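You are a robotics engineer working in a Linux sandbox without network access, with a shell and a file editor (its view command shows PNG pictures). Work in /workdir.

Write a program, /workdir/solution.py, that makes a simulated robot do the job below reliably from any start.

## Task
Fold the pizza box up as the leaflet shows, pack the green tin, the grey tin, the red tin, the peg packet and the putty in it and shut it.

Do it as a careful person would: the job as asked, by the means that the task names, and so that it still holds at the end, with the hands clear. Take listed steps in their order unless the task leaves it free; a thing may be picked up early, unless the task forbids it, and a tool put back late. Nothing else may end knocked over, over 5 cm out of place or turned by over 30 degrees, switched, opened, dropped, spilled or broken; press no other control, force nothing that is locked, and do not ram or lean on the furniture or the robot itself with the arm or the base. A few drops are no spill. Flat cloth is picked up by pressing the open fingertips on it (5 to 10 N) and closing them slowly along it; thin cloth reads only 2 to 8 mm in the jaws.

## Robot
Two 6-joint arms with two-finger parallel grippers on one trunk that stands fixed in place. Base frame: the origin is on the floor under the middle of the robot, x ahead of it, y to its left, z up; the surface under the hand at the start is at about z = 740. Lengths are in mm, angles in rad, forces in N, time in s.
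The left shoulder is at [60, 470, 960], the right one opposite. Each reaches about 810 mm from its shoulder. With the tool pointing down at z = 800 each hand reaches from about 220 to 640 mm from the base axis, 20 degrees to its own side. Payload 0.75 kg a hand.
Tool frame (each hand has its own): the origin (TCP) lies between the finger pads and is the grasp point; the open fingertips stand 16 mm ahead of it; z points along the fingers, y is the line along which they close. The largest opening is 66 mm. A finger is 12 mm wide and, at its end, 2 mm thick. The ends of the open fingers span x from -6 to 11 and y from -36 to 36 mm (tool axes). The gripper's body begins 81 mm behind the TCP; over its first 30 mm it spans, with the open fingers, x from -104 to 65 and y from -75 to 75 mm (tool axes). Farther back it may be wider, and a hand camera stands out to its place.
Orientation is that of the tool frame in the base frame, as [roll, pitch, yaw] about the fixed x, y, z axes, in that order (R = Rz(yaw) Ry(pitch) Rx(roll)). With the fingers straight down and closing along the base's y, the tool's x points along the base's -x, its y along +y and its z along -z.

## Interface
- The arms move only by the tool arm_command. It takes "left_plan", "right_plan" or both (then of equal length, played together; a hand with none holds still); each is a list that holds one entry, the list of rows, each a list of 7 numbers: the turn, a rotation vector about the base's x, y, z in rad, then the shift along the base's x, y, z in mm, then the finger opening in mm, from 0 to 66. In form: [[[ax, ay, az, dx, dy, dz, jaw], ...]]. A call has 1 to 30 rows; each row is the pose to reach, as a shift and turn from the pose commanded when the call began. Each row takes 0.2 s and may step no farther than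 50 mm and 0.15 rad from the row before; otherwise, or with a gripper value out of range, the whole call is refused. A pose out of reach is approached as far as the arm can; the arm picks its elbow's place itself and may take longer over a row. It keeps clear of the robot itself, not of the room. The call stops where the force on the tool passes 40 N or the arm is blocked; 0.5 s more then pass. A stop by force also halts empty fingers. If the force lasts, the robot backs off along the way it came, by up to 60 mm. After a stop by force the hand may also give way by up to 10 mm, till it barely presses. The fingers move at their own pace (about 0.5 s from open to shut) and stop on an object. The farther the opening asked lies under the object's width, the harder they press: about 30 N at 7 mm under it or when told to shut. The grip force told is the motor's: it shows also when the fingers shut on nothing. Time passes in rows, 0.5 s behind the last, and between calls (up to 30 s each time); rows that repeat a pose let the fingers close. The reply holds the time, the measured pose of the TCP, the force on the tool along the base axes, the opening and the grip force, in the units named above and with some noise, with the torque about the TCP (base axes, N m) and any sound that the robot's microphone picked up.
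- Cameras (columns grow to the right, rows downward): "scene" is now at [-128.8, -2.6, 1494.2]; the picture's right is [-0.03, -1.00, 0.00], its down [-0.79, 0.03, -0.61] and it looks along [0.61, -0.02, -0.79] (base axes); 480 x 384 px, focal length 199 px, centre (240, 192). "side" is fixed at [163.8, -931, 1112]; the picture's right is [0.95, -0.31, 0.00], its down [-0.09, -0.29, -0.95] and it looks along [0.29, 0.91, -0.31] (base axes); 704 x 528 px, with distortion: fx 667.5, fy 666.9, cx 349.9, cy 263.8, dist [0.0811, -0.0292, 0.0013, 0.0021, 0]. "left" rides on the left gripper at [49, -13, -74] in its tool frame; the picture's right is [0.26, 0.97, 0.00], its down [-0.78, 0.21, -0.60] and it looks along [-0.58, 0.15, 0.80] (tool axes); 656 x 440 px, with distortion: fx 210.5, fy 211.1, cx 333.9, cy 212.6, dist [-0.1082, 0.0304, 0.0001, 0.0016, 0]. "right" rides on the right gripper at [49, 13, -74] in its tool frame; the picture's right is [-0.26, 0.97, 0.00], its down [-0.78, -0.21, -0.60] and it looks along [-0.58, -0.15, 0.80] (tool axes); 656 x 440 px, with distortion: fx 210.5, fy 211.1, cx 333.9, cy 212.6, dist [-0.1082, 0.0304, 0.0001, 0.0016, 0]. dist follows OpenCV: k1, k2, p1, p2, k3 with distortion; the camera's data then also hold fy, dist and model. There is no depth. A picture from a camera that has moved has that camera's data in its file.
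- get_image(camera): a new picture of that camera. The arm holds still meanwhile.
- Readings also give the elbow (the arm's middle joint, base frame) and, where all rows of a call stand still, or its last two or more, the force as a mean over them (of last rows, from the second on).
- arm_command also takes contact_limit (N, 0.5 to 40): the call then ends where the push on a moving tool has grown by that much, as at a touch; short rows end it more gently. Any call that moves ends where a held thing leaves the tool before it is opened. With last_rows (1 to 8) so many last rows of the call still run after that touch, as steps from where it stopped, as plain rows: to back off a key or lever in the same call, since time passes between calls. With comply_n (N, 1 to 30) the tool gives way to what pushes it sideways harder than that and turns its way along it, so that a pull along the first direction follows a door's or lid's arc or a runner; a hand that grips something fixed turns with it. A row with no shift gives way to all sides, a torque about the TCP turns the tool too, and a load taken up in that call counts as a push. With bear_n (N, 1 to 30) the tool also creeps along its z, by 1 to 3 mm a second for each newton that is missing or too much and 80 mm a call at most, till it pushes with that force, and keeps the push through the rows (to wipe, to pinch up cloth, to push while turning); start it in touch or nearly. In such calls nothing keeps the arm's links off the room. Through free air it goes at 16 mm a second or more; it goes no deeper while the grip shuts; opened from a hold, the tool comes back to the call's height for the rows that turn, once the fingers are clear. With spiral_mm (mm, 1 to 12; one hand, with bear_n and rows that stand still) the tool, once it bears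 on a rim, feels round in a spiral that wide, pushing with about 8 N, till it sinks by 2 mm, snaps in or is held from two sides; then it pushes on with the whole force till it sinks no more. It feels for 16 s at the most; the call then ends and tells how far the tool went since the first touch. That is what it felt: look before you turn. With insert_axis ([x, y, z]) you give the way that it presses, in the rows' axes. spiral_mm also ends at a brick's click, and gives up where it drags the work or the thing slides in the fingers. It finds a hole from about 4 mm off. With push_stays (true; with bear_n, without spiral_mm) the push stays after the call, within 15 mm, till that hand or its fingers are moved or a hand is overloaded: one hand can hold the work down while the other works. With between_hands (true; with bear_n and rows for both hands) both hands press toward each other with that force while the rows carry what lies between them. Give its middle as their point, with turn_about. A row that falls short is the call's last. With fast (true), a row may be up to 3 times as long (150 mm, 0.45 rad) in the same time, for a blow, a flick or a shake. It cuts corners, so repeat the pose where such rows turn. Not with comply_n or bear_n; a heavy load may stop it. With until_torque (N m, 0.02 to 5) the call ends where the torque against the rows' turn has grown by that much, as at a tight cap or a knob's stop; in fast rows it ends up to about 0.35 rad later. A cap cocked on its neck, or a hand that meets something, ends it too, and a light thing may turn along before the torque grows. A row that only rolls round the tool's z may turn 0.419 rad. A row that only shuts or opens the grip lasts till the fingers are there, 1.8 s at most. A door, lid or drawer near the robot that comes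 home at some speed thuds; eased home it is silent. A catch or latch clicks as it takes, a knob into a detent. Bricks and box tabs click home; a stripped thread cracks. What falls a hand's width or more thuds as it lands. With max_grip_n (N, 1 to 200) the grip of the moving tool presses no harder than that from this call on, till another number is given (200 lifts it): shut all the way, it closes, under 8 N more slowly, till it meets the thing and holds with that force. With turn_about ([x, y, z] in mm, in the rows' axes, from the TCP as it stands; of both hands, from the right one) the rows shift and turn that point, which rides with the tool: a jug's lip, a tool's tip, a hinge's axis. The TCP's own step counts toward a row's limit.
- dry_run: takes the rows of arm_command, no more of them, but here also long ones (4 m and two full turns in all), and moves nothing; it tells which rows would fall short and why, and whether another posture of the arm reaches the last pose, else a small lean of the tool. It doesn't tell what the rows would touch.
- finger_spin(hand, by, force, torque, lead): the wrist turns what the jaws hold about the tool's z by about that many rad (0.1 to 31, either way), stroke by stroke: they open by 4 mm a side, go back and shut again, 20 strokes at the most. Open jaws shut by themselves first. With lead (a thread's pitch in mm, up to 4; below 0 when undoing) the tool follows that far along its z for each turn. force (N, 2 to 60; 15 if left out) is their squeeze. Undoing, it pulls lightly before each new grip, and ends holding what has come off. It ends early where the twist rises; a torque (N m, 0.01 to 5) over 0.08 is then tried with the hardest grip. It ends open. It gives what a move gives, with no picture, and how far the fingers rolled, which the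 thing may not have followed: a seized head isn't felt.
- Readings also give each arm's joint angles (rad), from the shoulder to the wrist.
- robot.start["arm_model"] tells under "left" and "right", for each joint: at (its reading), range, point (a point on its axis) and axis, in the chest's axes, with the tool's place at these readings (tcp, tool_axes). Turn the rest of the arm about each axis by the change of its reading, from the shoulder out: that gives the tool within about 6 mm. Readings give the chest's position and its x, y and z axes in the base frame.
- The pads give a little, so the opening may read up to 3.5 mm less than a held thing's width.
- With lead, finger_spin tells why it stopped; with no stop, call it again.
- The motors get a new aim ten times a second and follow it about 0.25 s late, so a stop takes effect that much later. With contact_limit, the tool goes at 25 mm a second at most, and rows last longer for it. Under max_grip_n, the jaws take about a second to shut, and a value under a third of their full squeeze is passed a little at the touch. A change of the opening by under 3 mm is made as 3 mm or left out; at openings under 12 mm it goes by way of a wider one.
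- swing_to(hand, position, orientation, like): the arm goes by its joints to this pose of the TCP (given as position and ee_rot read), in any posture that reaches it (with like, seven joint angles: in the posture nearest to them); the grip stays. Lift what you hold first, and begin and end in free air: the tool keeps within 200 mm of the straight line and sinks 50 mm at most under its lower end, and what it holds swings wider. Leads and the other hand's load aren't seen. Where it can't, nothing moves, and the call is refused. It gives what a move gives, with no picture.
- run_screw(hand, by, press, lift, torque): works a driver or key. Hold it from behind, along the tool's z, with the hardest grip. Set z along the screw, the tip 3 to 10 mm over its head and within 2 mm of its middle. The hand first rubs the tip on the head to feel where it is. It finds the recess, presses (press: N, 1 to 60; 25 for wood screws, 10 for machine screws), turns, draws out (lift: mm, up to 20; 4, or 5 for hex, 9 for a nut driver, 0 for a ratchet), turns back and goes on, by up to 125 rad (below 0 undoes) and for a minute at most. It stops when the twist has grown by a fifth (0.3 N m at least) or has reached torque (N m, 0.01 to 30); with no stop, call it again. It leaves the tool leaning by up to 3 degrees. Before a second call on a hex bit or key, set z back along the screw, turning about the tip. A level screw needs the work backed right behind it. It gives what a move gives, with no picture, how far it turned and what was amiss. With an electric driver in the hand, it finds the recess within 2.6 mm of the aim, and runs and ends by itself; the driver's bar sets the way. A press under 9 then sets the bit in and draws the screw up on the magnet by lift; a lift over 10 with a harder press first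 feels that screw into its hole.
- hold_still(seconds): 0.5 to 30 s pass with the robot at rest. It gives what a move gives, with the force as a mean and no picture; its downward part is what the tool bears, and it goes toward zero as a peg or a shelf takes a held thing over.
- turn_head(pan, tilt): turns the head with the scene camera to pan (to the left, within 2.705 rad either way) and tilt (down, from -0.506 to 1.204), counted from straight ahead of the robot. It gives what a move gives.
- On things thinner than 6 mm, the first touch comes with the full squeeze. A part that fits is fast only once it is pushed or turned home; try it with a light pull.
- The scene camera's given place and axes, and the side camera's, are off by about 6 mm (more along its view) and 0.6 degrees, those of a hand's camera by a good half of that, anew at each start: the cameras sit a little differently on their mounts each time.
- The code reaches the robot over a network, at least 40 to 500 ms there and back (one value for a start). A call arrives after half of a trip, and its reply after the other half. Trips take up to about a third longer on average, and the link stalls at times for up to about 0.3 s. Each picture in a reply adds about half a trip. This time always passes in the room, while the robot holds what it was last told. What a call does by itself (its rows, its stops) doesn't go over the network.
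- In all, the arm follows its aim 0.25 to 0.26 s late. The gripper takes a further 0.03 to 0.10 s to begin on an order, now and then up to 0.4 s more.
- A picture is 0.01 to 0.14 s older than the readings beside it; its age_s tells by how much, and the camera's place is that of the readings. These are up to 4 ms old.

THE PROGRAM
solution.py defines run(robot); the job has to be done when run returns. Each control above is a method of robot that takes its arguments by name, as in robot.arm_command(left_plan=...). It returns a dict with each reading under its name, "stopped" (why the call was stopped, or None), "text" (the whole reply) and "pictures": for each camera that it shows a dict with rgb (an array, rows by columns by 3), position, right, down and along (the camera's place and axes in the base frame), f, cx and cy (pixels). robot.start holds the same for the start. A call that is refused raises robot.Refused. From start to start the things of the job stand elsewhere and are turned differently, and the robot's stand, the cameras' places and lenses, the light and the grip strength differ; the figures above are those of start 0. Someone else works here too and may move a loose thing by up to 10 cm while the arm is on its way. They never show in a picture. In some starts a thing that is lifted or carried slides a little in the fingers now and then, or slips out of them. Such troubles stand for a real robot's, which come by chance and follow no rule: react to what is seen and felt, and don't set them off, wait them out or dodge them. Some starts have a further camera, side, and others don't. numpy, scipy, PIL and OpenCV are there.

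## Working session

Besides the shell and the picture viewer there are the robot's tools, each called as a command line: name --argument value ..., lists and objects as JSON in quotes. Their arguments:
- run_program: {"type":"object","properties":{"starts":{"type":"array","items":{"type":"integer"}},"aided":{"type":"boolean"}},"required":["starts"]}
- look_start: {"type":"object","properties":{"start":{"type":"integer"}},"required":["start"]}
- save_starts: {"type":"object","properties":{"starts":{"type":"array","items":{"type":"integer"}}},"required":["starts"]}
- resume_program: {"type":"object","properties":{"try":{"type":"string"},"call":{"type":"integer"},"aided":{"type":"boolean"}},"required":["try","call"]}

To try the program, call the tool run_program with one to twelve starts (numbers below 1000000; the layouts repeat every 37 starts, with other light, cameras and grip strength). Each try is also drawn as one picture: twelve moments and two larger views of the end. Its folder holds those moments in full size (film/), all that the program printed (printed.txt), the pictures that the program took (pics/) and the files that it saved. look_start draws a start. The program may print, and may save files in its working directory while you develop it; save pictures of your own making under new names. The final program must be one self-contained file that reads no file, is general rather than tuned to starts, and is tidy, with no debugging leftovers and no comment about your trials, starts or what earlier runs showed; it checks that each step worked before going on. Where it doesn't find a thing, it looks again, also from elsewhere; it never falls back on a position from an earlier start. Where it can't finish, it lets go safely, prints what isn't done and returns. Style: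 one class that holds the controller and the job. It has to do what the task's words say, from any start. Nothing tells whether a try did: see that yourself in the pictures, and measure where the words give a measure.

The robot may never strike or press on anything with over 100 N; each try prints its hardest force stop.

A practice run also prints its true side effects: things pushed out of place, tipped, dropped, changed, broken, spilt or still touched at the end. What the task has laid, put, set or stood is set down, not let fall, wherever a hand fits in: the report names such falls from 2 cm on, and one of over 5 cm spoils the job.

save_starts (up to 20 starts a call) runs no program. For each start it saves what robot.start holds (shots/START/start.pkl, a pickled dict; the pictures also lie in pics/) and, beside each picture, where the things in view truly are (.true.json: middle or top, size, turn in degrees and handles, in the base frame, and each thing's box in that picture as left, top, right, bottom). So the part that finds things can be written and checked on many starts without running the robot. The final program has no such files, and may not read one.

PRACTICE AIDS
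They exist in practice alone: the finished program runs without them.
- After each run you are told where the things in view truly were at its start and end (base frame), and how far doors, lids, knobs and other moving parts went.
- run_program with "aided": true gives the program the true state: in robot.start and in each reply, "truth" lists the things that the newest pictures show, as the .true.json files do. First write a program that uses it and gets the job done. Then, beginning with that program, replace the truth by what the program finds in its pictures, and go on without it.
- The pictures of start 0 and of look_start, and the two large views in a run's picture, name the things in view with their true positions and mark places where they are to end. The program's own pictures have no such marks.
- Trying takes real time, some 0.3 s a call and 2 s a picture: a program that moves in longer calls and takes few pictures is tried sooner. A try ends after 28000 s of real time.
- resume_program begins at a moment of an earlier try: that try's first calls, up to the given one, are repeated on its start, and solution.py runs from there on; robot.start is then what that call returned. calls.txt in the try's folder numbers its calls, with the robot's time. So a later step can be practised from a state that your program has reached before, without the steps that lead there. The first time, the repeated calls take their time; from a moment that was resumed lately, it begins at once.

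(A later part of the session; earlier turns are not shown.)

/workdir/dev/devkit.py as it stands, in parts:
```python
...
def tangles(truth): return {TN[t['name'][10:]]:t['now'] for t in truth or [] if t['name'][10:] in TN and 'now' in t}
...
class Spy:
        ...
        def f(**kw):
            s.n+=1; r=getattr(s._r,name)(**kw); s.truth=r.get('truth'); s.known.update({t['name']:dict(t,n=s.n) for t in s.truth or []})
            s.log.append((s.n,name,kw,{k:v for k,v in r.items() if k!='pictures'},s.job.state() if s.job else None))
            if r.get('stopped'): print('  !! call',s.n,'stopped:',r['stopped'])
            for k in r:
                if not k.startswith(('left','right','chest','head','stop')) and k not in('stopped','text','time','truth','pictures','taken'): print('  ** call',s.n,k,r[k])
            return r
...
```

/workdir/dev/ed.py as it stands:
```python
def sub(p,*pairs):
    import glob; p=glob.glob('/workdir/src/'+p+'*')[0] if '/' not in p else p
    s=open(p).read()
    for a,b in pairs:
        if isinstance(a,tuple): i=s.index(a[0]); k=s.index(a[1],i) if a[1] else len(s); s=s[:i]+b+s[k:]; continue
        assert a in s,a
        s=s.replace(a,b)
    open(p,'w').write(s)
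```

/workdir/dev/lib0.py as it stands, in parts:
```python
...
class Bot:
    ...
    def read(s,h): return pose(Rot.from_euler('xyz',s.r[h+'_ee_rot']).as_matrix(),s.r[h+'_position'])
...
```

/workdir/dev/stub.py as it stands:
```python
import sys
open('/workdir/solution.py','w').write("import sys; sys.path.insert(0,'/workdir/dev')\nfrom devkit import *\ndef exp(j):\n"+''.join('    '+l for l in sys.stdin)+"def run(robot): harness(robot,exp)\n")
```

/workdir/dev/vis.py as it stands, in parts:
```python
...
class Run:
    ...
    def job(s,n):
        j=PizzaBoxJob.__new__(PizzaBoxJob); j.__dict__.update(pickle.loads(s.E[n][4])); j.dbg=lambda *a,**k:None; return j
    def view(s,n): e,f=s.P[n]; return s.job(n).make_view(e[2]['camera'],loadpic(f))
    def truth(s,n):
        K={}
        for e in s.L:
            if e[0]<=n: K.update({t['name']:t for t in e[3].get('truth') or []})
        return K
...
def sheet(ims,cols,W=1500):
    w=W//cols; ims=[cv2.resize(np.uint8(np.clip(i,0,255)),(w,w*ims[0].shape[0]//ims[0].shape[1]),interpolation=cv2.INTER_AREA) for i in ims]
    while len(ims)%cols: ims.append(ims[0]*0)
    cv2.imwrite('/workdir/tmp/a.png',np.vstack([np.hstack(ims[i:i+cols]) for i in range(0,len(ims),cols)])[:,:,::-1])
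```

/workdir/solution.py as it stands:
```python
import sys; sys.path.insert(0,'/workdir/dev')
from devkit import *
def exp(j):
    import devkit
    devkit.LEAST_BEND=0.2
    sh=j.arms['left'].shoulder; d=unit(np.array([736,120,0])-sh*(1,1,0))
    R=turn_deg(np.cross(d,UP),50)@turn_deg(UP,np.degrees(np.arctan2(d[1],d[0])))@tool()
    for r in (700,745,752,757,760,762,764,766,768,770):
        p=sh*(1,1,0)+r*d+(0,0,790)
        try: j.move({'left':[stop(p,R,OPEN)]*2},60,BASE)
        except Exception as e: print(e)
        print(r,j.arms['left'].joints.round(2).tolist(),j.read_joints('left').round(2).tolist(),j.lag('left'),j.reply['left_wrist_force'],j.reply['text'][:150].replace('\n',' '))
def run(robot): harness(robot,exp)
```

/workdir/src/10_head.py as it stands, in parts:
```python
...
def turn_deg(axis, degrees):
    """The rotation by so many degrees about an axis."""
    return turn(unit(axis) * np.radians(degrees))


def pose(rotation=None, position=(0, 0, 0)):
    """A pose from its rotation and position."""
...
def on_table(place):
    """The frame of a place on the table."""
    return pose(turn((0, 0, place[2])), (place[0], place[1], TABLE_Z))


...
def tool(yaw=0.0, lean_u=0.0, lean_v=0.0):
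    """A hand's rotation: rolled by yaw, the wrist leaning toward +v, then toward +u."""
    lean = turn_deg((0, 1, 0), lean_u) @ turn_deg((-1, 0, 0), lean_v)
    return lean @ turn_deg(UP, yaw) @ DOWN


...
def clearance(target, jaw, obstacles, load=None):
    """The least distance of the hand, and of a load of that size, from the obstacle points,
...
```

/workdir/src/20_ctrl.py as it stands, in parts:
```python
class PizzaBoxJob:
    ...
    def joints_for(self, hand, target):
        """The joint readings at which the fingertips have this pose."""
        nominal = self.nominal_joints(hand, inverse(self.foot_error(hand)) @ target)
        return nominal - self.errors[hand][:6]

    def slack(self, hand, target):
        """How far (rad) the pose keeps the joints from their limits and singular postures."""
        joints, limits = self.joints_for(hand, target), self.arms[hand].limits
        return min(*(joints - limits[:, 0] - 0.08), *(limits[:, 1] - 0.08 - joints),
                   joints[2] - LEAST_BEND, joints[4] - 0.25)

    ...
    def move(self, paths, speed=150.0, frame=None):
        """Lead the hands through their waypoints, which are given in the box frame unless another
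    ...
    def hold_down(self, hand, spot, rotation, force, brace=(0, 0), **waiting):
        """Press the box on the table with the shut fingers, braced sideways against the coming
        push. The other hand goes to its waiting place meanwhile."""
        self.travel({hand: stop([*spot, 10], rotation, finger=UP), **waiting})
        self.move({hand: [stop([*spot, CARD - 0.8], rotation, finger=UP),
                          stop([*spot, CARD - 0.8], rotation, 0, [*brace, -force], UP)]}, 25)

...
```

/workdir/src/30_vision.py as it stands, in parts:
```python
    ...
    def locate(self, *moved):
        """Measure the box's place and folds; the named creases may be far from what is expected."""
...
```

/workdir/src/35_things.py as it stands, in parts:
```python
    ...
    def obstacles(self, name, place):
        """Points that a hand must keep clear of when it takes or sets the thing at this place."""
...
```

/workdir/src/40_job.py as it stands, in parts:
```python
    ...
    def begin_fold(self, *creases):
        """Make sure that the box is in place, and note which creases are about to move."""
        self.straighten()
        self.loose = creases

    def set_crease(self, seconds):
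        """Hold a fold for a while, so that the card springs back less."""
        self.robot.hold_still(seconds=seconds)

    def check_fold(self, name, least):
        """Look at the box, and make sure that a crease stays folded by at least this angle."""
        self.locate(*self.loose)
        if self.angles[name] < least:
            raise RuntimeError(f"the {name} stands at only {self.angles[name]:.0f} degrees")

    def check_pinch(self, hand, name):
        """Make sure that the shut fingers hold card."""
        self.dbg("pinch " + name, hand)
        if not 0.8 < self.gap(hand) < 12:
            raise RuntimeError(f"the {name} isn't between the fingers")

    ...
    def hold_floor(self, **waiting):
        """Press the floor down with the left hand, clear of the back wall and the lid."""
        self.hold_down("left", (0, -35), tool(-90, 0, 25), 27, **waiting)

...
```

```bash
cd /workdir && ./py - <<'E'
from vis import *
def dist(p): return min(np.hypot(p[0]-60,p[1]-470),np.hypot(p[0]-60,p[1]+470))
seen=set()
for d in sorted(glob.glob('runs/0[5-7]*')):
    if not os.path.exists(d+'/log.pkl'): continue
    try: L=pickle.load(open(d+'/log.pkl','rb'))
    except Exception: continue
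    last={}
    for e in L:
        for t in e[3].get('truth') or []:
            if t['name'] in THINGS:
                c=np.array(t['centre']); k=t['name']
                if k in last and np.hypot(*(c-last[k][0])[:2])>30:
                    held=any(min(np.linalg.norm(np.array(f[3].get(h+'_position',(0,0,0)))-last[k][0]) for h in HANDS)<28 for f in L if last[k][1]<=f[0]<=e[0])
                    if not held and (d.split('_')[1],k) not in seen:
                        seen.add((d.split('_')[1],k)); print(d[5:],e[0],k,last[k][0][:2],'->',c[:2],'d',round(np.hypot(*(c-last[k][0])[:2])),'reach',round(dist(last[k][0])),round(dist(c)))
                last[k]=(c,e[0])
D=[]
for L in range(20):
    T={t['name']:t for g in glob.glob(f'/workdir/shots/{L}/pics/*.true.json') for t in json.load(open(g))['things']}
    print(L,[(n[:3],*map(round,T[n]['centre'][:2]),round(dist(T[n]['centre']))) for n in THINGS if dist(T[n]['centre'])>660], [ (t['centre'],t['yaw'],t['size']) for n,t in T.items() if 'pizza box leaflet' in n])
E
```

```text
051_start7 41 green tin [472. 126.] -> [473. 197.] d 71 reach 537 495
052_start12 40 peg packet [ 525. -112.] -> [ 490. -161.] d 60 reach 587 530
052_start16 351 peg packet [ 568. -186.] -> [ 580. -239.] d 54 reach 582 569
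056_start4 31 putty [ 513. -231.] -> [ 461. -274.] d 67 reach 512 446
056_start6 43 peg packet [ 482. -193.] -> [ 449. -242.] d 59 reach 505 451
058_start11 366 putty [ 527. -369.] -> [ 580. -366.] d 53 reach 478 530
058_start12 310 red tin [569. 171.] -> [526. 128.] d 61 reach 590 578
058_start2 258 grey tin [579.  99.] -> [588.  38.] d 62 reach 638 682
058_start5 324 peg packet [569. 155.] -> [574. 205.] d 50 reach 599 578
062_start14 44 red tin [ 511. -119.] -> [ 485. -164.] d 52 reach 571 524
062_start18 340 grey tin [532. 220.] -> [466. 196.] d 70 reach 534 490
062_start6 298 green tin [ 574. -285.] -> [ 530. -253.] d 54 reach 546 518
064_start17 35 peg packet [591. -55.] -> [571.   2.] d 60 reach 674 693
064_start37 343 grey tin [652. 121.] -> [589. 162.] d 75 reach 687 612
064_start41 111 peg packet [548. 182.] -> [565. 239.] d 59 reach 567 555
064_start53 47 red tin [450. 110.] -> [501.  88.] d 56 reach 531 583
067_start8 46 peg packet [573. -72.] -> [589. -24.] d 51 reach 649 692
071_start48 47 red tin [552.  82.] -> [543. 148.] d 67 reach 627 580
072_start75 293 green tin [674. 145.] -> [734. 115.] d 67 reach 695 762
072_start82 46 peg packet [567. -82.] -> [545. -10.] d 75 reach 638 668
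0 [('gre', 652, 121, 687), ('red', 567, -24, 675)] []
1 [('gre', 674, 145, 695), ('red', 562, -20, 674)] []
2 [('gre', 562, 15, 678), ('red', 635, 72, 699), ('peg', 601, -87, 663)] []
3 [] []
4 [] []
5 [] []
6 [('put', 564, -38, 664)] []
7 [] []
8 [] []
9 [('red', 677, 233, 661)] []
10 [('gre', 592, 51, 677), ('red', 582, -50, 670)] []
11 [('gre', 699, 255, 674)] []
12 [('gre', 675, 161, 688)] []
13 [] []
14 [('gre', 693, 249, 670)] []
15 [] []
16 [('put', 554, 9, 676)] []
17 [('peg', 591, -55, 674)] []
18 [('peg', 554, -25, 665)] []
19 [] []
```

```bash
cd /workdir && ./py - <<'E'
from vis import *
R=Run('072_start75'); ims=[R.view(n).colour for n in (294,296)]
sheet(ims,2,1312)
E
```

```text
(no output)
```

View /workdir/tmp/a.png

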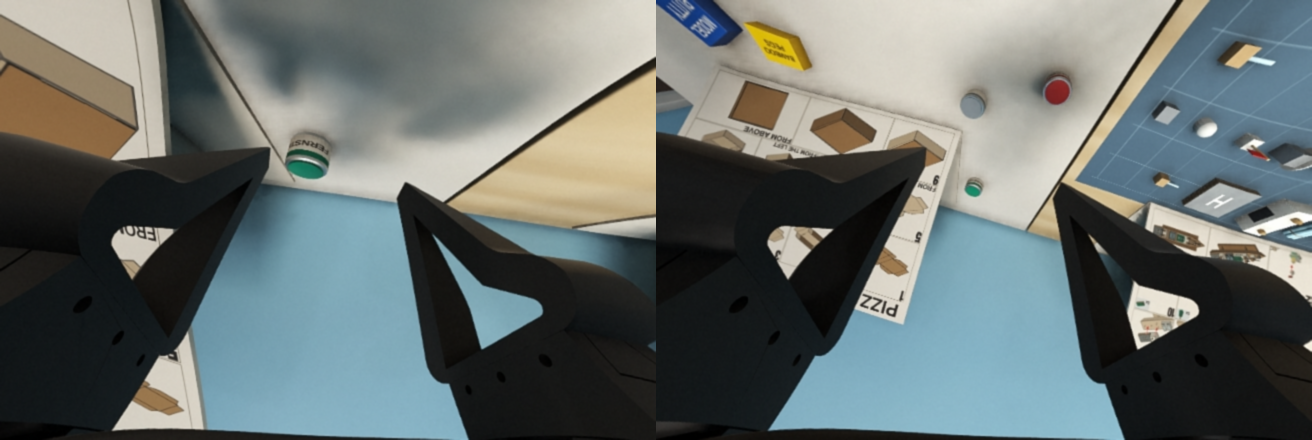

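```bash
cd /workdir && ./py - <<'E'
from vis import *
R=Run('072_start75'); j=R.job(303); print(j.things['green tin'], j.errors['left'].round(3).tolist())
start=on_table(j.things['green tin']); around=j.obstacles('green tin',j.things['green tin'])
for lean in (50,55,58,60,63):
  for z in (9,12,15,18):
    for off in (3,0,-3,-6,-9,-12):
        best=(-9,)
        for yaw,sg in product(range(0,360,15),(1,-1)):
            hold=pose(turn_deg(UP,yaw))@pose(tool(0,sg*lean),(-off*sg,0,z)); T=start@hold
            c=clearance(T,53,around)
            if c>1: best=max(best,(round(j.slack('left',T),3),round(c,1),yaw,sg,j.joints_for('left',T).round(2).tolist()))
        if best[0]>-0.105: print(lean,z,off,best); break
E
```

```text
[736.5 120.    0. ] [-0.001, 0.001, 0.004, -0.002, -0.015, 0.013, -0.847, 3.09, -0.56, -0.0, -0.004, -0.685, 1.972, -0.395, -0.003, -0.001, -0.006]
55 12 -12 (np.float64(-0.101), np.float64(7.4), 330, -1, [0.47, 1.24, 0.75, 0.25, 0.21, -0.28])
55 15 -12 (np.float64(-0.093), np.float64(10.4), 330, -1, [0.47, 1.23, 0.75, 0.24, 0.22, -0.28])
55 18 -9 (np.float64(-0.103), np.float64(13.4), 330, -1, [0.47, 1.24, 0.72, 0.22, 0.24, -0.26])
60 18 -12 (np.float64(-0.102), np.float64(3.8), 345, -1, [0.56, 1.24, 0.78, -1.24, 0.28, 1.36])
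```

```bash
cd /workdir && sed -n '/STEP 18/,/STEP 19/p' runs/072_start87/out.txt | cut -c1-170; grep -B3 -A4 "call 359" runs/072_start93/out.txt | cut -c1-170; for k in 76 80 82; do sed -n '/STEP 6/,/Trouble/p' runs/072_start$k/out.txt | cut -c1-150; done; grep -B3 "slid off" runs/072_start86/out.txt | cut -c1-200
```

```text
== STEP 18 packing the putty
[346] plan putty [ 574.5 -341.5    2.1] right lean 10 w 34.0 to [309.6 -54.7   4.7] cost 49 |
[348] glance [ 572.8 -340.8    2.1] 0.92 err [1.1 0.9 1.7] z 750 tilt 0 |
[350] took R [ 226.5 -331.8    7. ] e[ 1.8 -3.4 -0.5] g35 f[2 0 5] |
  !! call 351 stopped: stopped in row 5 (right hand): the held thing left the tool; the commanded pose is now the measured one
Trouble with packing the putty: the putty slipped from the fingers
[361] fit 0.93 [345.3 -14.5   0.5] err [ 0.4 -0.7  0.7] flap=84(70) front=95(90) FFE=99(90) NFE=96(90)
[364] spot putty [ 574.2 -339.    -1. ] 0.95 err [1.6 0.7 0.2] z 750 tilt 0 |
[364] plan putty [ 574.2 -339.    -1. ] right lean 10 w 34.0 to [309.6 -54.8   1.6] cost 45 |
[366] glance [ 573.4 -338.    -1. ] 0.92 err [0.7 1.7 0.1] z 750 tilt 0 |
[368] took R [ 224.3 -325.8    6. ] e[-1.1 -0.5 -1.5] g35 f[-1  0  4] |
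[370] set R [-36.5 -39.5  10.9] e[-0.5  0.5  1.6] g35 f[1 0 4] |
[373] glance [309.9 -53.9   1.6] 0.43 err [ 0.9 -0.1 -0.3] z 753 tilt 0 |
CHECKPOINT 18 call 374 t 926.1 real 1185
== STEP 19 shutting the lid
CHECKPOINT 18 call 354 t 907.6 real 1169
== STEP 19 shutting the lid
[357] fit 0.93 [344.6 -12.9  -0.3] err [ 0.3 -2.2 -0.6] front=94(90) FFE=96(90) NFE=94(90) flap=80(70)
  !! call 359 stopped: stopped in row 8 (left hand): the held thing left the tool; the commanded pose is now the measured one
[365] up L [-1.8 94.4 37.1] e[-1.8  2.8 -4.8] g22 f[-2 -2  6] R [ -2.  -75.4  70.4] e[-2.   1.6  0.4] g66 f[-3 -3  4] | FBE=90 NBE=90 back=91 box=343 -18 742 y0 t0 inner=
[366] left away R [ -1.8 -75.1  70. ] e[-1.8  1.9  0. ] g66 f[-3 -3  3] | box=343 -18 741 y0 t0 flap=69
[367] down R [ -2.2 -70.3  60.5] e[-2.2  1.1  0.1] g66 f[-4 -5  4] | lid=65
[368] tuck L [  1.2  93.7 111.8] e[1.2 0.2 0.4] g0 f[-3  2  2] R [ -2. -70.  60.] e[-2.   1.5 -0.3] g66 f[-4 -4  3] | flap=71 lid=66
== STEP 6 the front wall
[117] under L [  5.1 187.2   3.3] e[0.1 0.4 1. ] g40 f[-3  7 -2] | NFE=89 NS=87
[118] 90 L [  2.4  78.9 111.9] e[-2.6 -3.3  1.2] g39 f[-4  4  0] | front=2.8 top=3.1
[119] rest L [  5.  189.6  69.3] e[ 0.  -0.9 -0.4] g39 f[ 4 -4 -2] | inner=-1.6
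[121] pinch inner wall L [  6.9 165.1  55.2] e[ 1.9 -0.1 -0.9] g0 f[-2  3  0] |
Trouble with the front wall: the inner wall isn't between the fingers
== STEP 6 the front wall
[179] under L [  5.2 186.    3.5] e[ 0.2 -0.8  1.2] g41 f[-1  6 -3] | NFE=88 NS=87 box=393 -12 741 y-1 t0
[180] 90 L [  2.8  79.3 112.1] e[-2.2 -3.   1.4] g40 f[-4  4  1] | front=9 top=4.5
[181] rest L [  4.7 190.8  68.9] e[-0.3  0.3 -0.7] g40 f[ 6 -4 -3] | inner=-1.4
[183] pinch inner wall L [  6.8 165.1  55.7] e[ 1.8 -0.1 -0.4] g0 f[-3  2  2] |
Trouble with the front wall: the inner wall isn't between the fingers
== STEP 6 the front wall
[160] under L [  6.5 186.    2.7] e[ 1.5 -0.8  0.4] g42 f[ 1  5 -3] | NFE=89 box=385 -17 741 y2 t0
[161] 90 L [  2.6  79.7 111.5] e[-2.4 -2.5  0.8] g40 f[-4  4  0] | top=0.8
[162] rest L [  6.5 189.3  69.6] e[ 1.5 -1.3 -0. ] g40 f[ 5 -2 -4] | inner=1.0
[164] pinch inner wall L [  7.4 163.2  56.3] e[ 2.4 -2.   0.2] g0 f[-3  1  2] |
Trouble with the front wall: the inner wall isn't between the fingers
== STEP 3 the near side
[115] loaded R [-117.1   -8.6    6.2] e[-5.2  2.4  1. ] g66 f[-20  -1  -1] L [-28.2  22.9   4.9] e[-0.6 -0.5  0.5] g0 f[11 -3 28] | FFE=-7 FS=85 NS=1 box=383 -11 741 y-3 t0
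[117] lifted R [-39.1 -30.3  41.4] e[ 65.4 -19.3   9.3] g64 f[-1 -1 -4] L [-28.   23.2   5.3] e[-0.4 -0.1  0.9] g0 f[10 -1 28] | NS=0 box=384 -10 741 y-2 t0
Trouble with the near side: the fingertip slid off the near side
```

```bash
cd /workdir && for d in runs/06[24]_* runs/072_*; do grep -q "STEP 6" $d/out.txt && echo -n "${d#runs/}:$(grep -c "inner wall isn't" $d/out.txt) "; done; echo; ./py - <<'E'
from vis import *
for pat in ('072_start76','072_start80','072_start82','072_start77','072_start84'):
    R=Run(pat); txt=open(R.d+'/out.txt').read()
    for n in map(int,re.findall(r'\[(\d+)\] under',txt)):
        print(pat,n)
        for k in (n-2,n-1,n,n+1):
            j=R.job(k); j.reply=R.E[k][3]; T=R.truth(k); a=tangles(list(T.values()))
            print('   ',k,j.lag('left'),j.lag('right'),np.round(j.reply['left_wrist_force']),j.gap('left'),[a[x] for x in('front','top','inner')],T['pizza box']['centre'])
E
```

```text
062_start14:0 062_start15:0 062_start16:1 062_start17:0 062_start18:0 062_start19:0 062_start2:0 062_start37:4 062_start38:1 062_start40:0 062_start6:0 062_start8:0 064_start14:0 064_start17:0 064_start18:0 064_start37:0 064_start41:0 064_start42:0 064_start44:0 064_start46:0 064_start48:3 064_start53:1 072_start75:0 072_start76:1 072_start77:0 072_start80:1 072_start82:1 072_start84:0 072_start85:0 072_start86:0 072_start87:0 072_start89:0 072_start93:0 
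072_start76 117
    115 [ 0.  -0.   0.8] [-1.6  0.3 -0.1] [ 0.  6. -2.] 39.8 [0.0, -0.0, -0.0] [383.0, -16.0, 741.0]
    116 [-1.1 -0.7 -0.7] [-1.6  0.3 -0. ] [-3.  4.  3.] 38.9 [0.3, -0.1, 0.1] [383.0, -16.0, 741.0]
    117 [0.1 0.4 1. ] [-1.6  0.3 -0.1] [-3.  7. -2.] 39.8 [0.4, -0.1, 0.1] [383.0, -16.0, 741.0]
    118 [-2.6 -3.3  1.2] [-1.6  0.2 -0. ] [-4.  4.  0.] 38.9 [2.8, 3.1, 0.1] [383.0, -16.0, 741.0]
072_start76 132
    130 [ 0.3 -1.7  2.4] [-1.3 -0.7 -0.1] [-3.  8. -0.] 40.7 [2.9, 3.4, -1.5] [383.0, -16.0, 741.0]
    131 [ 1.9 -0.8  1.2] [-1.2 -0.6  0. ] [-1.  2.  2.] 39.8 [3.7, 5.7, 0.9] [383.0, -16.0, 741.0]
    132 [ 0.3 -1.8  1.2] [-1.2 -0.7 -0.1] [ 0.  6. -2.] 40.7 [1.9, 4.5, 0.2] [383.0, -16.0, 741.0]
    133 [-1.2 -0.9 -0.3] [-1.2 -0.6 -0. ] [-5.  6. -0.] 40.0 [79.8, 13.1, 6.6] [383.0, -16.0, 741.0]
072_start80 179
    177 [ 0.  -0.7  0.8] [-1.4  1.   0.1] [-2.  6. -2.] 41.3 [0.1, 0.0, -0.0] [393.0, -12.0, 741.0]
    178 [ 1.6 -0.3  1. ] [-1.5  1.   0.2] [-3.  2.  2.] 40.0 [0.1, -0.1, 0.1] [393.0, -12.0, 741.0]
    179 [ 0.2 -0.8  1.2] [-1.4  1.1  0.2] [-1.  6. -3.] 41.1 [0.2, -0.1, 0.1] [393.0, -12.0, 741.0]
    180 [-2.2 -3.   1.4] [-1.5  1.1  0.2] [-4.  4.  1.] 40.0 [9.1, 4.5, 0.1] [393.0, -12.0, 741.0]
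072_start80 194
    192 [-0.2 -1.   0.4] [ 0.6 -0.2  0.1] [ 0.  6. -2.] 40.5 [1.5, 4.4, -1.4] [394.0, -12.0, 741.0]
    193 [ 0.5 -0.1  0.5] [ 0.5 -0.3  0.1] [-4.  3.  2.] 38.9 [3.5, 5.7, 0.1] [394.0, -12.0, 741.0]
    194 [-0.1 -1.2  1.2] [ 0.5 -0.3  0.1] [-2.  6. -2.] 40.1 [1.7, 4.9, -0.4] [394.0, -12.0, 741.0]
    195 [-1.3 -0.5 -0.2] [ 0.5 -0.3  0.1] [-5.  6.  1.] 39.3 [79.8, 14.3, 5.7] [394.0, -12.0, 741.0]
072_start82 160
    158 [-0.9 -0.6  0.3] [-2.1 -0.3  0.8] [-2.  7. -2.] 41.0 [0.1, -0.0, -0.0] [385.0, -17.0, 741.0]
    159 [-0.1 -0.7 -0.2] [-2.1 -0.3  0.8] [-3.  2.  2.] 39.8 [-0.0, -0.1, 0.1] [385.0, -17.0, 741.0]
    160 [ 1.5 -0.8  0.4] [-2.1 -0.3  0.8] [ 1.  5. -3.] 41.6 [0.1, -0.1, 0.0] [385.0, -17.0, 741.0]
    161 [-2.4 -2.5  0.8] [-2.1 -0.2  0.8] [-4.  4.  0.] 39.8 [0.1, 0.8, 0.0] [385.0, -17.0, 741.0]
072_start82 175
    173 [-0.  -0.7  0.5] [-1.3  2.1  0.6] [-4.  8. -2.] 41.2 [0.2, 0.8, 0.9] [385.0, -17.0, 741.0]
    174 [ 0.  -1.2  1.7] [-1.3  2.1  0.7] [-3.  3.  2.] 39.6 [0.5, 0.2, 0.2] [385.0, -17.0, 741.0]
    175 [-2.  -0.8  0.4] [-1.3  2.   0.6] [-3.  7. -3.] 41.4 [0.6, 0.2, 0.2] [385.0, -17.0, 741.0]
    176 [ 0.4 -2.  -0. ] [-1.4  1.9  0.7] [-4.  6.  0.] 40.0 [83.1, 7.4, 6.6] [385.0, -17.0, 741.0]
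072_start77 153
    151 [-0.3  0.4  1.3] [ 1.9 -1.2  0.9] [-4.  8. -1.] 41.2 [0.0, -0.0, -0.0] [393.0, -13.0, 741.0]
    152 [-1.1 -0.7  0.1] [ 1.8 -1.1  0.9] [-4.  3.  2.] 39.9 [0.3, -0.1, 0.1] [393.0, -13.0, 741.0]
    153 [0.3 0.2 1.9] [ 1.8 -1.2  0.9] [-3.  9. -2.] 41.2 [0.6, -0.1, 0.1] [393.0, -13.0, 741.0]
    154 [ 0.9 -2.3  3.3] [ 1.9 -1.2  1. ] [-5.  6.  3.] 39.9 [67.6, 32.5, 11.8] [393.0, -13.0, 741.0]
072_start84 146
    144 [-0.8 -0.2  1. ] [-1.7  0.8  0.3] [-2.  8. -2.] 40.7 [0.0, -0.0, -0.0] [395.0, -8.0, 741.0]
    145 [-0.6 -0.1  0.3] [-1.8  0.9  0.4] [-5.  4.  2.] 39.6 [0.4, 0.0, 0.2] [395.0, -8.0, 741.0]
    146 [-1.  -0.2  1.9] [-1.8  0.8  0.4] [-6. 10. -1.] 40.7 [0.9, 0.0, 0.2] [395.0, -8.0, 741.0]
    147 [-0.9 -1.2 -0.3] [-1.7  0.8  0.4] [-7.  7.  1.] 39.8 [82.6, 7.8, 7.0] [395.0, -9.0, 741.0]
```

```bash
cd /workdir && ./py - <<'E'
from ed import sub
sub('40',('''        self.move({"left": [steep(109, 7, 8, 1.2, 0), steep(108, 16, 8, 2, 0), steep(116, 15),
                            steep(122, 10), steep(119, 0, sink=-4)]}, 50)
''','''        self.move({"left": [steep(109, 0, 9, -1)]})
        self.dbg("loaded", "left")
        self.move({"left": [steep(109, 4, 9, 1.2, 0)]}, 5)
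        self.dbg("4", "left")
        self.move({"left": [steep(108, 12, 8, 2, 0), steep(108, 22, 8, 2, 0)]}, 30)
        self.dbg("22", "left")
        self.move({"left": [steep(108, 16, 3), steep(116, 15), steep(122, 10),
                            steep(119, 0, sink=-4)]}, 50)
'''),
('''        self.begin_fold("flap", "back")
        self.hold_floor(right=at(0, OPEN, -30))''','''        if self.angles["flap"] > 45:
            return
        self.begin_fold("back")
        self.hold_floor(right=at(0, OPEN, -30))'''),
('''        self.dbg("turned", "right")
        self.set_crease(8)
''','''        self.check_pinch("right", "flap")
        self.set_crease(8)
'''),
('''        self.check_fold("flap", 45)
''','''        self.locate("back")
'''),
('"""Pinch the flap at the end of the lid and crease it."""','"""Pinch the flap at the end of the lid and crease it; it has to stay in the fingers."""'),
('''        self.begin_fold(name)
        if end == "front":
            self.hold_down("right", (-12 * s, -75), tool(0, 0, -27), 20, left=at(-15, 50))
''','''        if self.angles[name] >= 50:
            return
        self.begin_fold(name)
        start = 15 * max(-1, round(self.angles[name] / 15) - 1)
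        if end == "front":
            self.hold_down("right", (-12 * s, -75), tool(0, 0, -27), 20, left=at(start, 50))
'''),('{"right": at(-15, 50), "left"','{"right": at(start, 50), "left"'),('range(0, 151, 15)]','range(start + 15, 151, 15)]'))
sub('35',('range(-50, 51, 5)):','range(-55, 56, 5)):'),
('''            position = (-np.clip(50 - abs(lean), 3, 10) * sin(lean), 0,
                        4.5 + TIP_HALF * abs(sin(lean)) + 0.3 * abs(tilt))
''','''            height = 4.5 + TIP_HALF * abs(sin(lean)) + 0.3 * abs(tilt) + 3 * (abs(lean) > 50)
            position = (-np.clip(50 - abs(lean), 3, 10) * sin(lean), 0, height)
'''))
E
grep "CHECKPOINT 5" runs/072_start{76,80,82}/out.txt; echo /workdir/runs/072_start82/ck_5.pkl > dev/resume.txt
python3 dev/stub.py <<'E'
job(j,6,7,1)
E
```

```text
runs/072_start76/out.txt:CHECKPOINT 5 call 112 t 304.1 real 393
runs/072_start80/out.txt:CHECKPOINT 5 call 174 t 397.5 real 518
runs/072_start82/out.txt:CHECKPOINT 5 call 155 t 377.4 real 509
```

resume_program --try "072_start82" --call 155 --aided true

```text
start 82: the program ran to its end; ended at 414 s after 16 calls; force stops 0; side effects: none; picture: runs/074_start82/film.png
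truly, at the start (base frame, mm): pizza box middle [307.0, -32.0, 741.0], turned -174.0 degrees; green tin middle [512.0, 142.0, 752.0], turned 95.0 degrees; pizza box inside top [307.0, -34.0, 743.0], turned -174.0 degrees; grey tin middle [590.0, 99.0, 752.0], turned 70.0 degrees; red tin middle [550.0, 37.0, 752.0], turned -116.0 degrees; peg packet middle [569.0, -86.0, 749.0], turned 172.0 degrees; putty middle [561.0, -206.0, 750.0], turned -53.0 degrees; pizza box back wall middle [319.0, -155.0, 741.0], turned to -0.0 degrees (shut 90.0, open 0.0); pizza box lid middle [330.0, -273.0, 741.0], turned to 0.0 degrees (shut 90.0, open 0.0); pizza box left back ear middle [436.0, -143.0, 741.0], turned to 0.0 degrees (shut 90.0, open 0.0); pizza box left lid wing middle [438.0, -266.0, 741.0], turned to 0.0 degrees (shut 90.0, open 0.0); pizza box right lid wing middle [223.0, -286.0, 741.0], turned to 0.0 degrees (shut 90.0, open 0.0); pizza box front wall middle [295.0, 90.0, 741.0], turned to -0.0 degrees (shut 90.0, open 0.0); pizza box right back ear middle [201.0, -166.0, 741.0], turned to 0.0 degrees (shut 90.0, open 0.0); pizza box wall top middle [292.0, 120.0, 741.0], turned to -0.0 degrees (shut 90.0, open 0.0); pizza box inner wall middle [289.0, 149.0, 741.0], turned to -0.0 degrees (shut 90.0, open 0.0)
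truly, at the end (base frame, mm): pizza box middle [386.0, -17.0, 741.0], turned -178.0 degrees; green tin middle [520.0, 191.0, 752.0], turned 125.0 degrees; pizza box inside top [386.0, -19.0, 743.0], turned -178.0 degrees; grey tin middle [590.0, 99.0, 752.0], turned 70.0 degrees; red tin middle [569.0, 198.0, 752.0], turned -86.0 degrees; peg packet middle [570.0, -309.0, 749.0], turned 90.0 degrees; putty middle [561.0, -206.0, 750.0], turned -53.0 degrees; pizza box right side middle [293.0, -21.0, 768.0], turned to 86.9 degrees (shut 90.0, open 0.0); pizza box back wall middle [390.0, -140.0, 741.0], turned to 0.0 degrees (shut 90.0, open 0.0); pizza box right back ear middle [291.0, -143.0, 768.0], turned to -11.7 degrees (shut 90.0, open 0.0); pizza box inner wall middle [379.0, 165.0, 743.0], turned to 1.2 degrees (shut 90.0, open 0.0); pizza box wall top middle [380.0, 136.0, 742.0], turned to 1.0 degrees (shut 90.0, open 0.0); pizza box left side middle [478.0, -14.0, 768.0], turned to 87.2 degrees (shut 90.0, open 0.0); pizza box front wall middle [381.0, 106.0, 742.0], turned to 0.2 degrees (shut 90.0, open 0.0); pizza box left front ear middle [445.0, 79.0, 769.0], turned to 88.4 degrees (shut 90.0, open 0.0); pizza box left back ear middle [489.0, -135.0, 768.0], turned to -12.5 degrees (shut 90.0, open 0.0)
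truly, parts that move: pizza box back wall turns from 90 (shut) to 0 (open) degrees: -0 at the start, -0 to 0.2 on the way, 0 at the end; pizza box lid turns from 90 (shut) to 0 (open) degrees: 0 at the start, 0 to 0 on the way, -0 at the end; pizza box left back ear turns from 90 (shut) to 0 (open) degrees: 0 at the start, -27.8 to 0 on the way, -12.5 at the end; pizza box left lid wing turns from 90 (shut) to 0 (open) degrees: 0 at the start, 0 to 0.3 on the way, 0.3 at the end; pizza box right lid wing turns from 90 (shut) to 0 (open) degrees: 0 at the start, 0 to 0.2 on the way, 0.2 at the end; pizza box front wall turns from 90 (shut) to 0 (open) degrees: -0 at the start, -0 to 2.1 on the way, 0.2 at the end; pizza box right back ear turns from 90 (shut) to 0 (open) degrees: 0 at the start, -25.8 to 0.1 on the way, -11.7 at the end; pizza box wall top turns from 90 (shut) to 0 (open) degrees: -0 at the start, -0.1 to 1 on the way, 1 at the end
```

```bash
cd /workdir && ./o | cut -c1-150 | head -9; ./s; echo /workdir/runs/072_start76/ck_5.pkl > dev/resume.txt
```

```text
== /workdir/runs/074_start82
== STEP 6 the front wall
[159] loaded L [  4.6 185.5   3.6] e[-0.4 -0.3  1.3] g42 f[-2 10 -2] | NFE=89 box=385 -17 741 y2 t0 front=1
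[160] 4 L [  5.  185.3   7.5] e[ 0.  -0.3 -2.9] g42 f[ 0  9 -5] | box=385 -18 741 y2 t0 front=2.1 top=1
[161] 22 L [ -0.2 161.1  47. ] e[ -5.2 -15.8   3.7] g40 f[ 0 -1 -4] | front=0 top=-0
[163] under L [  4.8 186.2   2.5] e[-0.2 -0.6  0.2] g41 f[ 0  6 -3] |
[164] 90 L [  3.1  79.3 112.6] e[-1.9 -3.   1.9] g40 f[-4  5  0] | top=1.0
[165] rest L [  5.6 189.8  69.8] e[ 0.6 -0.8  0.1] g40 f[ 4 -3 -2] | inner=1.2
[167] pinch inner wall L [  7.8 165.5  57. ] e[2.8 0.3 0.9] g0 f[-4  2  2] |
== /workdir/runs/074_start82
Trouble with the front wall: the inner wall isn't between the fingers
FAILED 6 the front wall
real 49
```

resume_program --try "072_start76" --call 112 --aided true

```text
start 76: the program ran to its end; ended at 412 s after 42 calls; force stops 0; side effects: none; picture: runs/075_start76/film.png
truly, at the start (base frame, mm): pizza box middle [361.0, -26.0, 741.0], turned -178.0 degrees; green tin middle [562.0, 15.0, 752.0], turned 104.0 degrees; pizza box inside top [361.0, -28.0, 743.0], turned -178.0 degrees; grey tin middle [579.0, 99.0, 752.0], turned 154.0 degrees; red tin middle [635.0, 72.0, 752.0], turned 96.0 degrees; peg packet middle [601.0, -87.0, 749.0], turned 168.0 degrees; putty middle [592.0, -184.0, 750.0], turned 64.0 degrees; pizza box back wall middle [366.0, -149.0, 741.0], turned to -0.0 degrees (shut 90.0, open 0.0); pizza box lid middle [371.0, -267.0, 741.0], turned to 0.0 degrees (shut 90.0, open 0.0); pizza box left back ear middle [484.0, -144.0, 741.0], turned to 0.0 degrees (shut 90.0, open 0.0); pizza box wall top middle [355.0, 127.0, 741.0], turned to -0.0 degrees (shut 90.0, open 0.0); pizza box front wall middle [356.0, 97.0, 741.0], turned to -0.0 degrees (shut 90.0, open 0.0); pizza box inner wall middle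 [354.0, 156.0, 741.0], turned to -0.0 degrees (shut 90.0, open 0.0); pizza box right back ear middle [248.0, -153.0, 741.0], turned to 0.0 degrees (shut 90.0, open 0.0); pizza box left lid wing middle [479.0, -266.0, 741.0], turned to 0.0 degrees (shut 90.0, open 0.0); pizza box right front ear middle [238.0, 92.0, 741.0], turned to -0.0 degrees (shut 90.0, open 0.0)
truly, at the end (base frame, mm): pizza box middle [385.0, -21.0, 742.0], turned -180.0 degrees; green tin middle [562.0, 15.0, 752.0], turned 104.0 degrees; pizza box inside top [385.0, -23.0, 743.0], turned -180.0 degrees; grey tin middle [579.0, 99.0, 752.0], turned 154.0 degrees; red tin middle [635.0, 72.0, 752.0], turned 96.0 degrees; peg packet middle [601.0, -87.0, 749.0], turned 168.0 degrees; putty middle [592.0, -184.0, 750.0], turned 64.0 degrees; pizza box wall top middle [385.0, 72.0, 795.0], turned to 89.2 degrees (shut 90.0, open 0.0); pizza box inner wall middle [385.0, 69.0, 768.0], turned to 90.1 degrees (shut 90.0, open 0.0); pizza box front wall middle [385.0, 76.0, 768.0], turned to 89.5 degrees (shut 90.0, open 0.0); pizza box left front ear middle [447.0, 72.0, 768.0], turned to 89.6 degrees (shut 90.0, open 0.0); pizza box right front ear middle [322.0, 72.0, 768.0], turned to 89.6 degrees (shut 90.0, open 0.0); pizza box left side middle [477.0, -21.0, 768.0], turned to 89.2 degrees (shut 90.0, open 0.0); pizza box right side middle [293.0, -21.0, 768.0], turned to 89.2 degrees (shut 90.0, open 0.0); pizza box lid middle [386.0, -262.0, 741.0], turned to 0.0 degrees (shut 90.0, open 0.0); pizza box back wall middle [385.0, -144.0, 742.0], turned to -0.1 degrees (shut 90.0, open 0.0)
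truly, parts that move: pizza box back wall turns from 90 (shut) to 0 (open) degrees: -0 at the start, -0.1 to 0.3 on the way, -0.1 at the end; pizza box lid turns from 90 (shut) to 0 (open) degrees: 0 at the start, -0.1 to 0 on the way, 0 at the end; pizza box left back ear turns from 90 (shut) to 0 (open) degrees: 0 at the start, -25.3 to 0 on the way, -11 at the end; pizza box wall top turns from 90 (shut) to 0 (open) degrees: -0 at the start, -0.3 to 96.9 on the way, 89.2 at the end; pizza box front wall turns from 90 (shut) to 0 (open) degrees: -0 at the start, -0 to 90.5 on the way, 89.5 at the end; pizza box inner wall turns from 90 (shut) to 0 (open) degrees: -0 at the start, -0.3 to 109.8 on the way, 90.1 at the end; pizza box right back ear turns from 90 (shut) to 0 (open) degrees: 0 at the start, -25.1 to 0.2 on the way, -11.2 at the end; pizza box left lid wing turns from 90 (shut) to 0 (open) degrees: 0 at the start, 0 to 0.3 on the way, 0.3 at the end
```

```bash
cd /workdir && ./o | cut -c1-150 | head -9; ./s
```

```text
== /workdir/runs/075_start76
== STEP 6 the front wall
[116] loaded L [  5.2 186.5   3.4] e[0.2 0.7 1.1] g40 f[-1 10 -2] | NFE=89 NS=87
[117] 4 L [  5.3 186.2   9.3] e[ 0.3  0.6 -1. ] g40 f[ 1  8 -5] | front=2.5 inner=0.7 top=1.0
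[118] 22 L [ -0.7 163.1  46.7] e[ -5.7 -13.8   3.4] g39 f[ 0  0 -3] | front=0.8 inner=-0 top=-0
[120] under L [  4.6 186.6   3.4] e[-0.4 -0.2  1.1] g40 f[ 0  7 -1] | front=0.9
[121] 90 L [  5.5  82.  111. ] e[ 0.5 -0.2  0.3] g39 f[-5  6  1] | front=82 inner=7 top=8
[122] rest L [  4.7 190.6  69.9] e[-0.3 -0.   0.2] g39 f[ 4 -3 -3] | front=39 inner=1.4 top=1.4
[124] pinch inner wall L [  5.9 164.7  55.3] e[ 0.9 -0.5 -0.8] g2 f[-2  3  2] | front=36 inner=4.0 top=3.4
== /workdir/runs/075_start76
FINISHED
real 195
```

```bash
cd /workdir && grep -n "def " src/40_job.py && sed -n '/def lift_front/,/^    def [a-z_]*(self/p' src/40_job.py
```

```text
2:    def drag_blank(self):
15:    def drag_box(self):
22:    def straighten(self, shift=15.0, degrees=5.0):
38:    def lay_out(self):
46:    def begin_fold(self, *creases):
51:    def set_crease(self, seconds):
55:    def check_fold(self, name, least):
61:    def check_pinch(self, hand, name):
67:    def pinch(self, hand, name):
72:    def hold_floor(self, **waiting):
76:    def on_panel(self, name, point, rotation, jaw=0.0, push=(0, 0, 0), **angles):
82:    def on_arc(crease, out, radius, angle, rotation, jaw, inward=0.0, onward=0.0, sink=0.0):
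89:    def on_side(self, s, radius, angle, inward=0.0, onward=0.0, sink=1.0, jaw=OPEN):
94:    def pry_side(self, s):
113:    def fold_side(self, s):
137:    def fold_ear(self, s, end):
142:        def at(angle, jaw=0.0, height=36):
173:    def on_front(self, radius, angle, inward=0.0, onward=0.0, sink=0.5, lean=35):
179:    def astride(v, w, lean, jaw=64):
184:    def pliers(v, w, jaw, lean=-6):
188:    def lift_front(self):
211:    def crease_front(self):
213:        def held(wall, inner, jaw=0.0, reach=35):
218:        def over(angle, jaw, onward):
238:    def seat_tabs(self):
254:    def fold_front(self):
277:    def lock_front(self):
279:        def press(height, force=0.0):
295:    def raise_back(self):
298:        def on_wall(tilt, jaw=0.0):
302:        def on_end(back, lean, jaw=0.0, depth=28):
332:    def fold_wing(self, s):
336:        def at(angle, jaw=0.0, v=-297):
356:    def fold_flap(self):
358:        def at(angle, jaw=0.0, depth=27):
378:    def on_lid(self, back, lid, reach, lean, jaw=0.0, force=0.0, gap=0.0):
384:    def swing_lid(self):
387:        def hook(v, w, jaw=20, force=0.0):
411:    def tuck_flap(self):
413:        def on_flap(lid, flap, force):
428:    def shut(self):
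445:    def steps(self):
447:        def both(title, fold, *arguments):
463:    def attempt(self, title, step, tries=6):
481:    def run(self):
    def lift_front(self):
        """Pry the front up by its edge, get a fingertip under it and crease its foot."""
        arc, steep = self.on_front, partial(self.on_front, lean=8)
        meet = [steep(119, 0, 0, -1), steep(110, 0, 3, -1.5), steep(110, 0, 6, -1.5)]
        self.move({"left": meet}, 20)
        self.move({"left": [steep(109, 0, 9, -1)]})
        self.dbg("loaded", "left")
        self.move({"left": [steep(109, 4, 9, 1.2, 0)]}, 5)
        self.dbg("4", "left")
        self.move({"left": [steep(108, 12, 8, 2, 0), steep(108, 22, 8, 2, 0)]}, 30)
        self.dbg("22", "left")
        self.move({"left": [steep(108, 16, 3), steep(116, 15), steep(122, 10),
                            steep(119, 0, sink=-4)]}, 50)
        self.move({"left": meet}, 20)
        self.dbg("under", "left")
        self.move({"left": [arc(*way) for way in (
            (109, 3, 5, 0.5, 0, 25), (108, 9, 5, 1, 0, 35), (107, 20, 5, 2.5, 1, 35),
            (106, 33, 4, 3.5, 1, 33), (106, 45, 3, 2.5, 1, 30), (106, 60, 2, 2, 1, 28),
            (104, 75, 1, 2, 1, 26), (103, 88, 0, 2, 1, 26))]}, 50)
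        self.dbg("90", "left")
        self.move({"left": [arc(107, 70), arc(110, 50), arc(112, 32), arc(125, 28)]}, 70)
        self.dbg("rest", "left")

    def crease_front(self):
```

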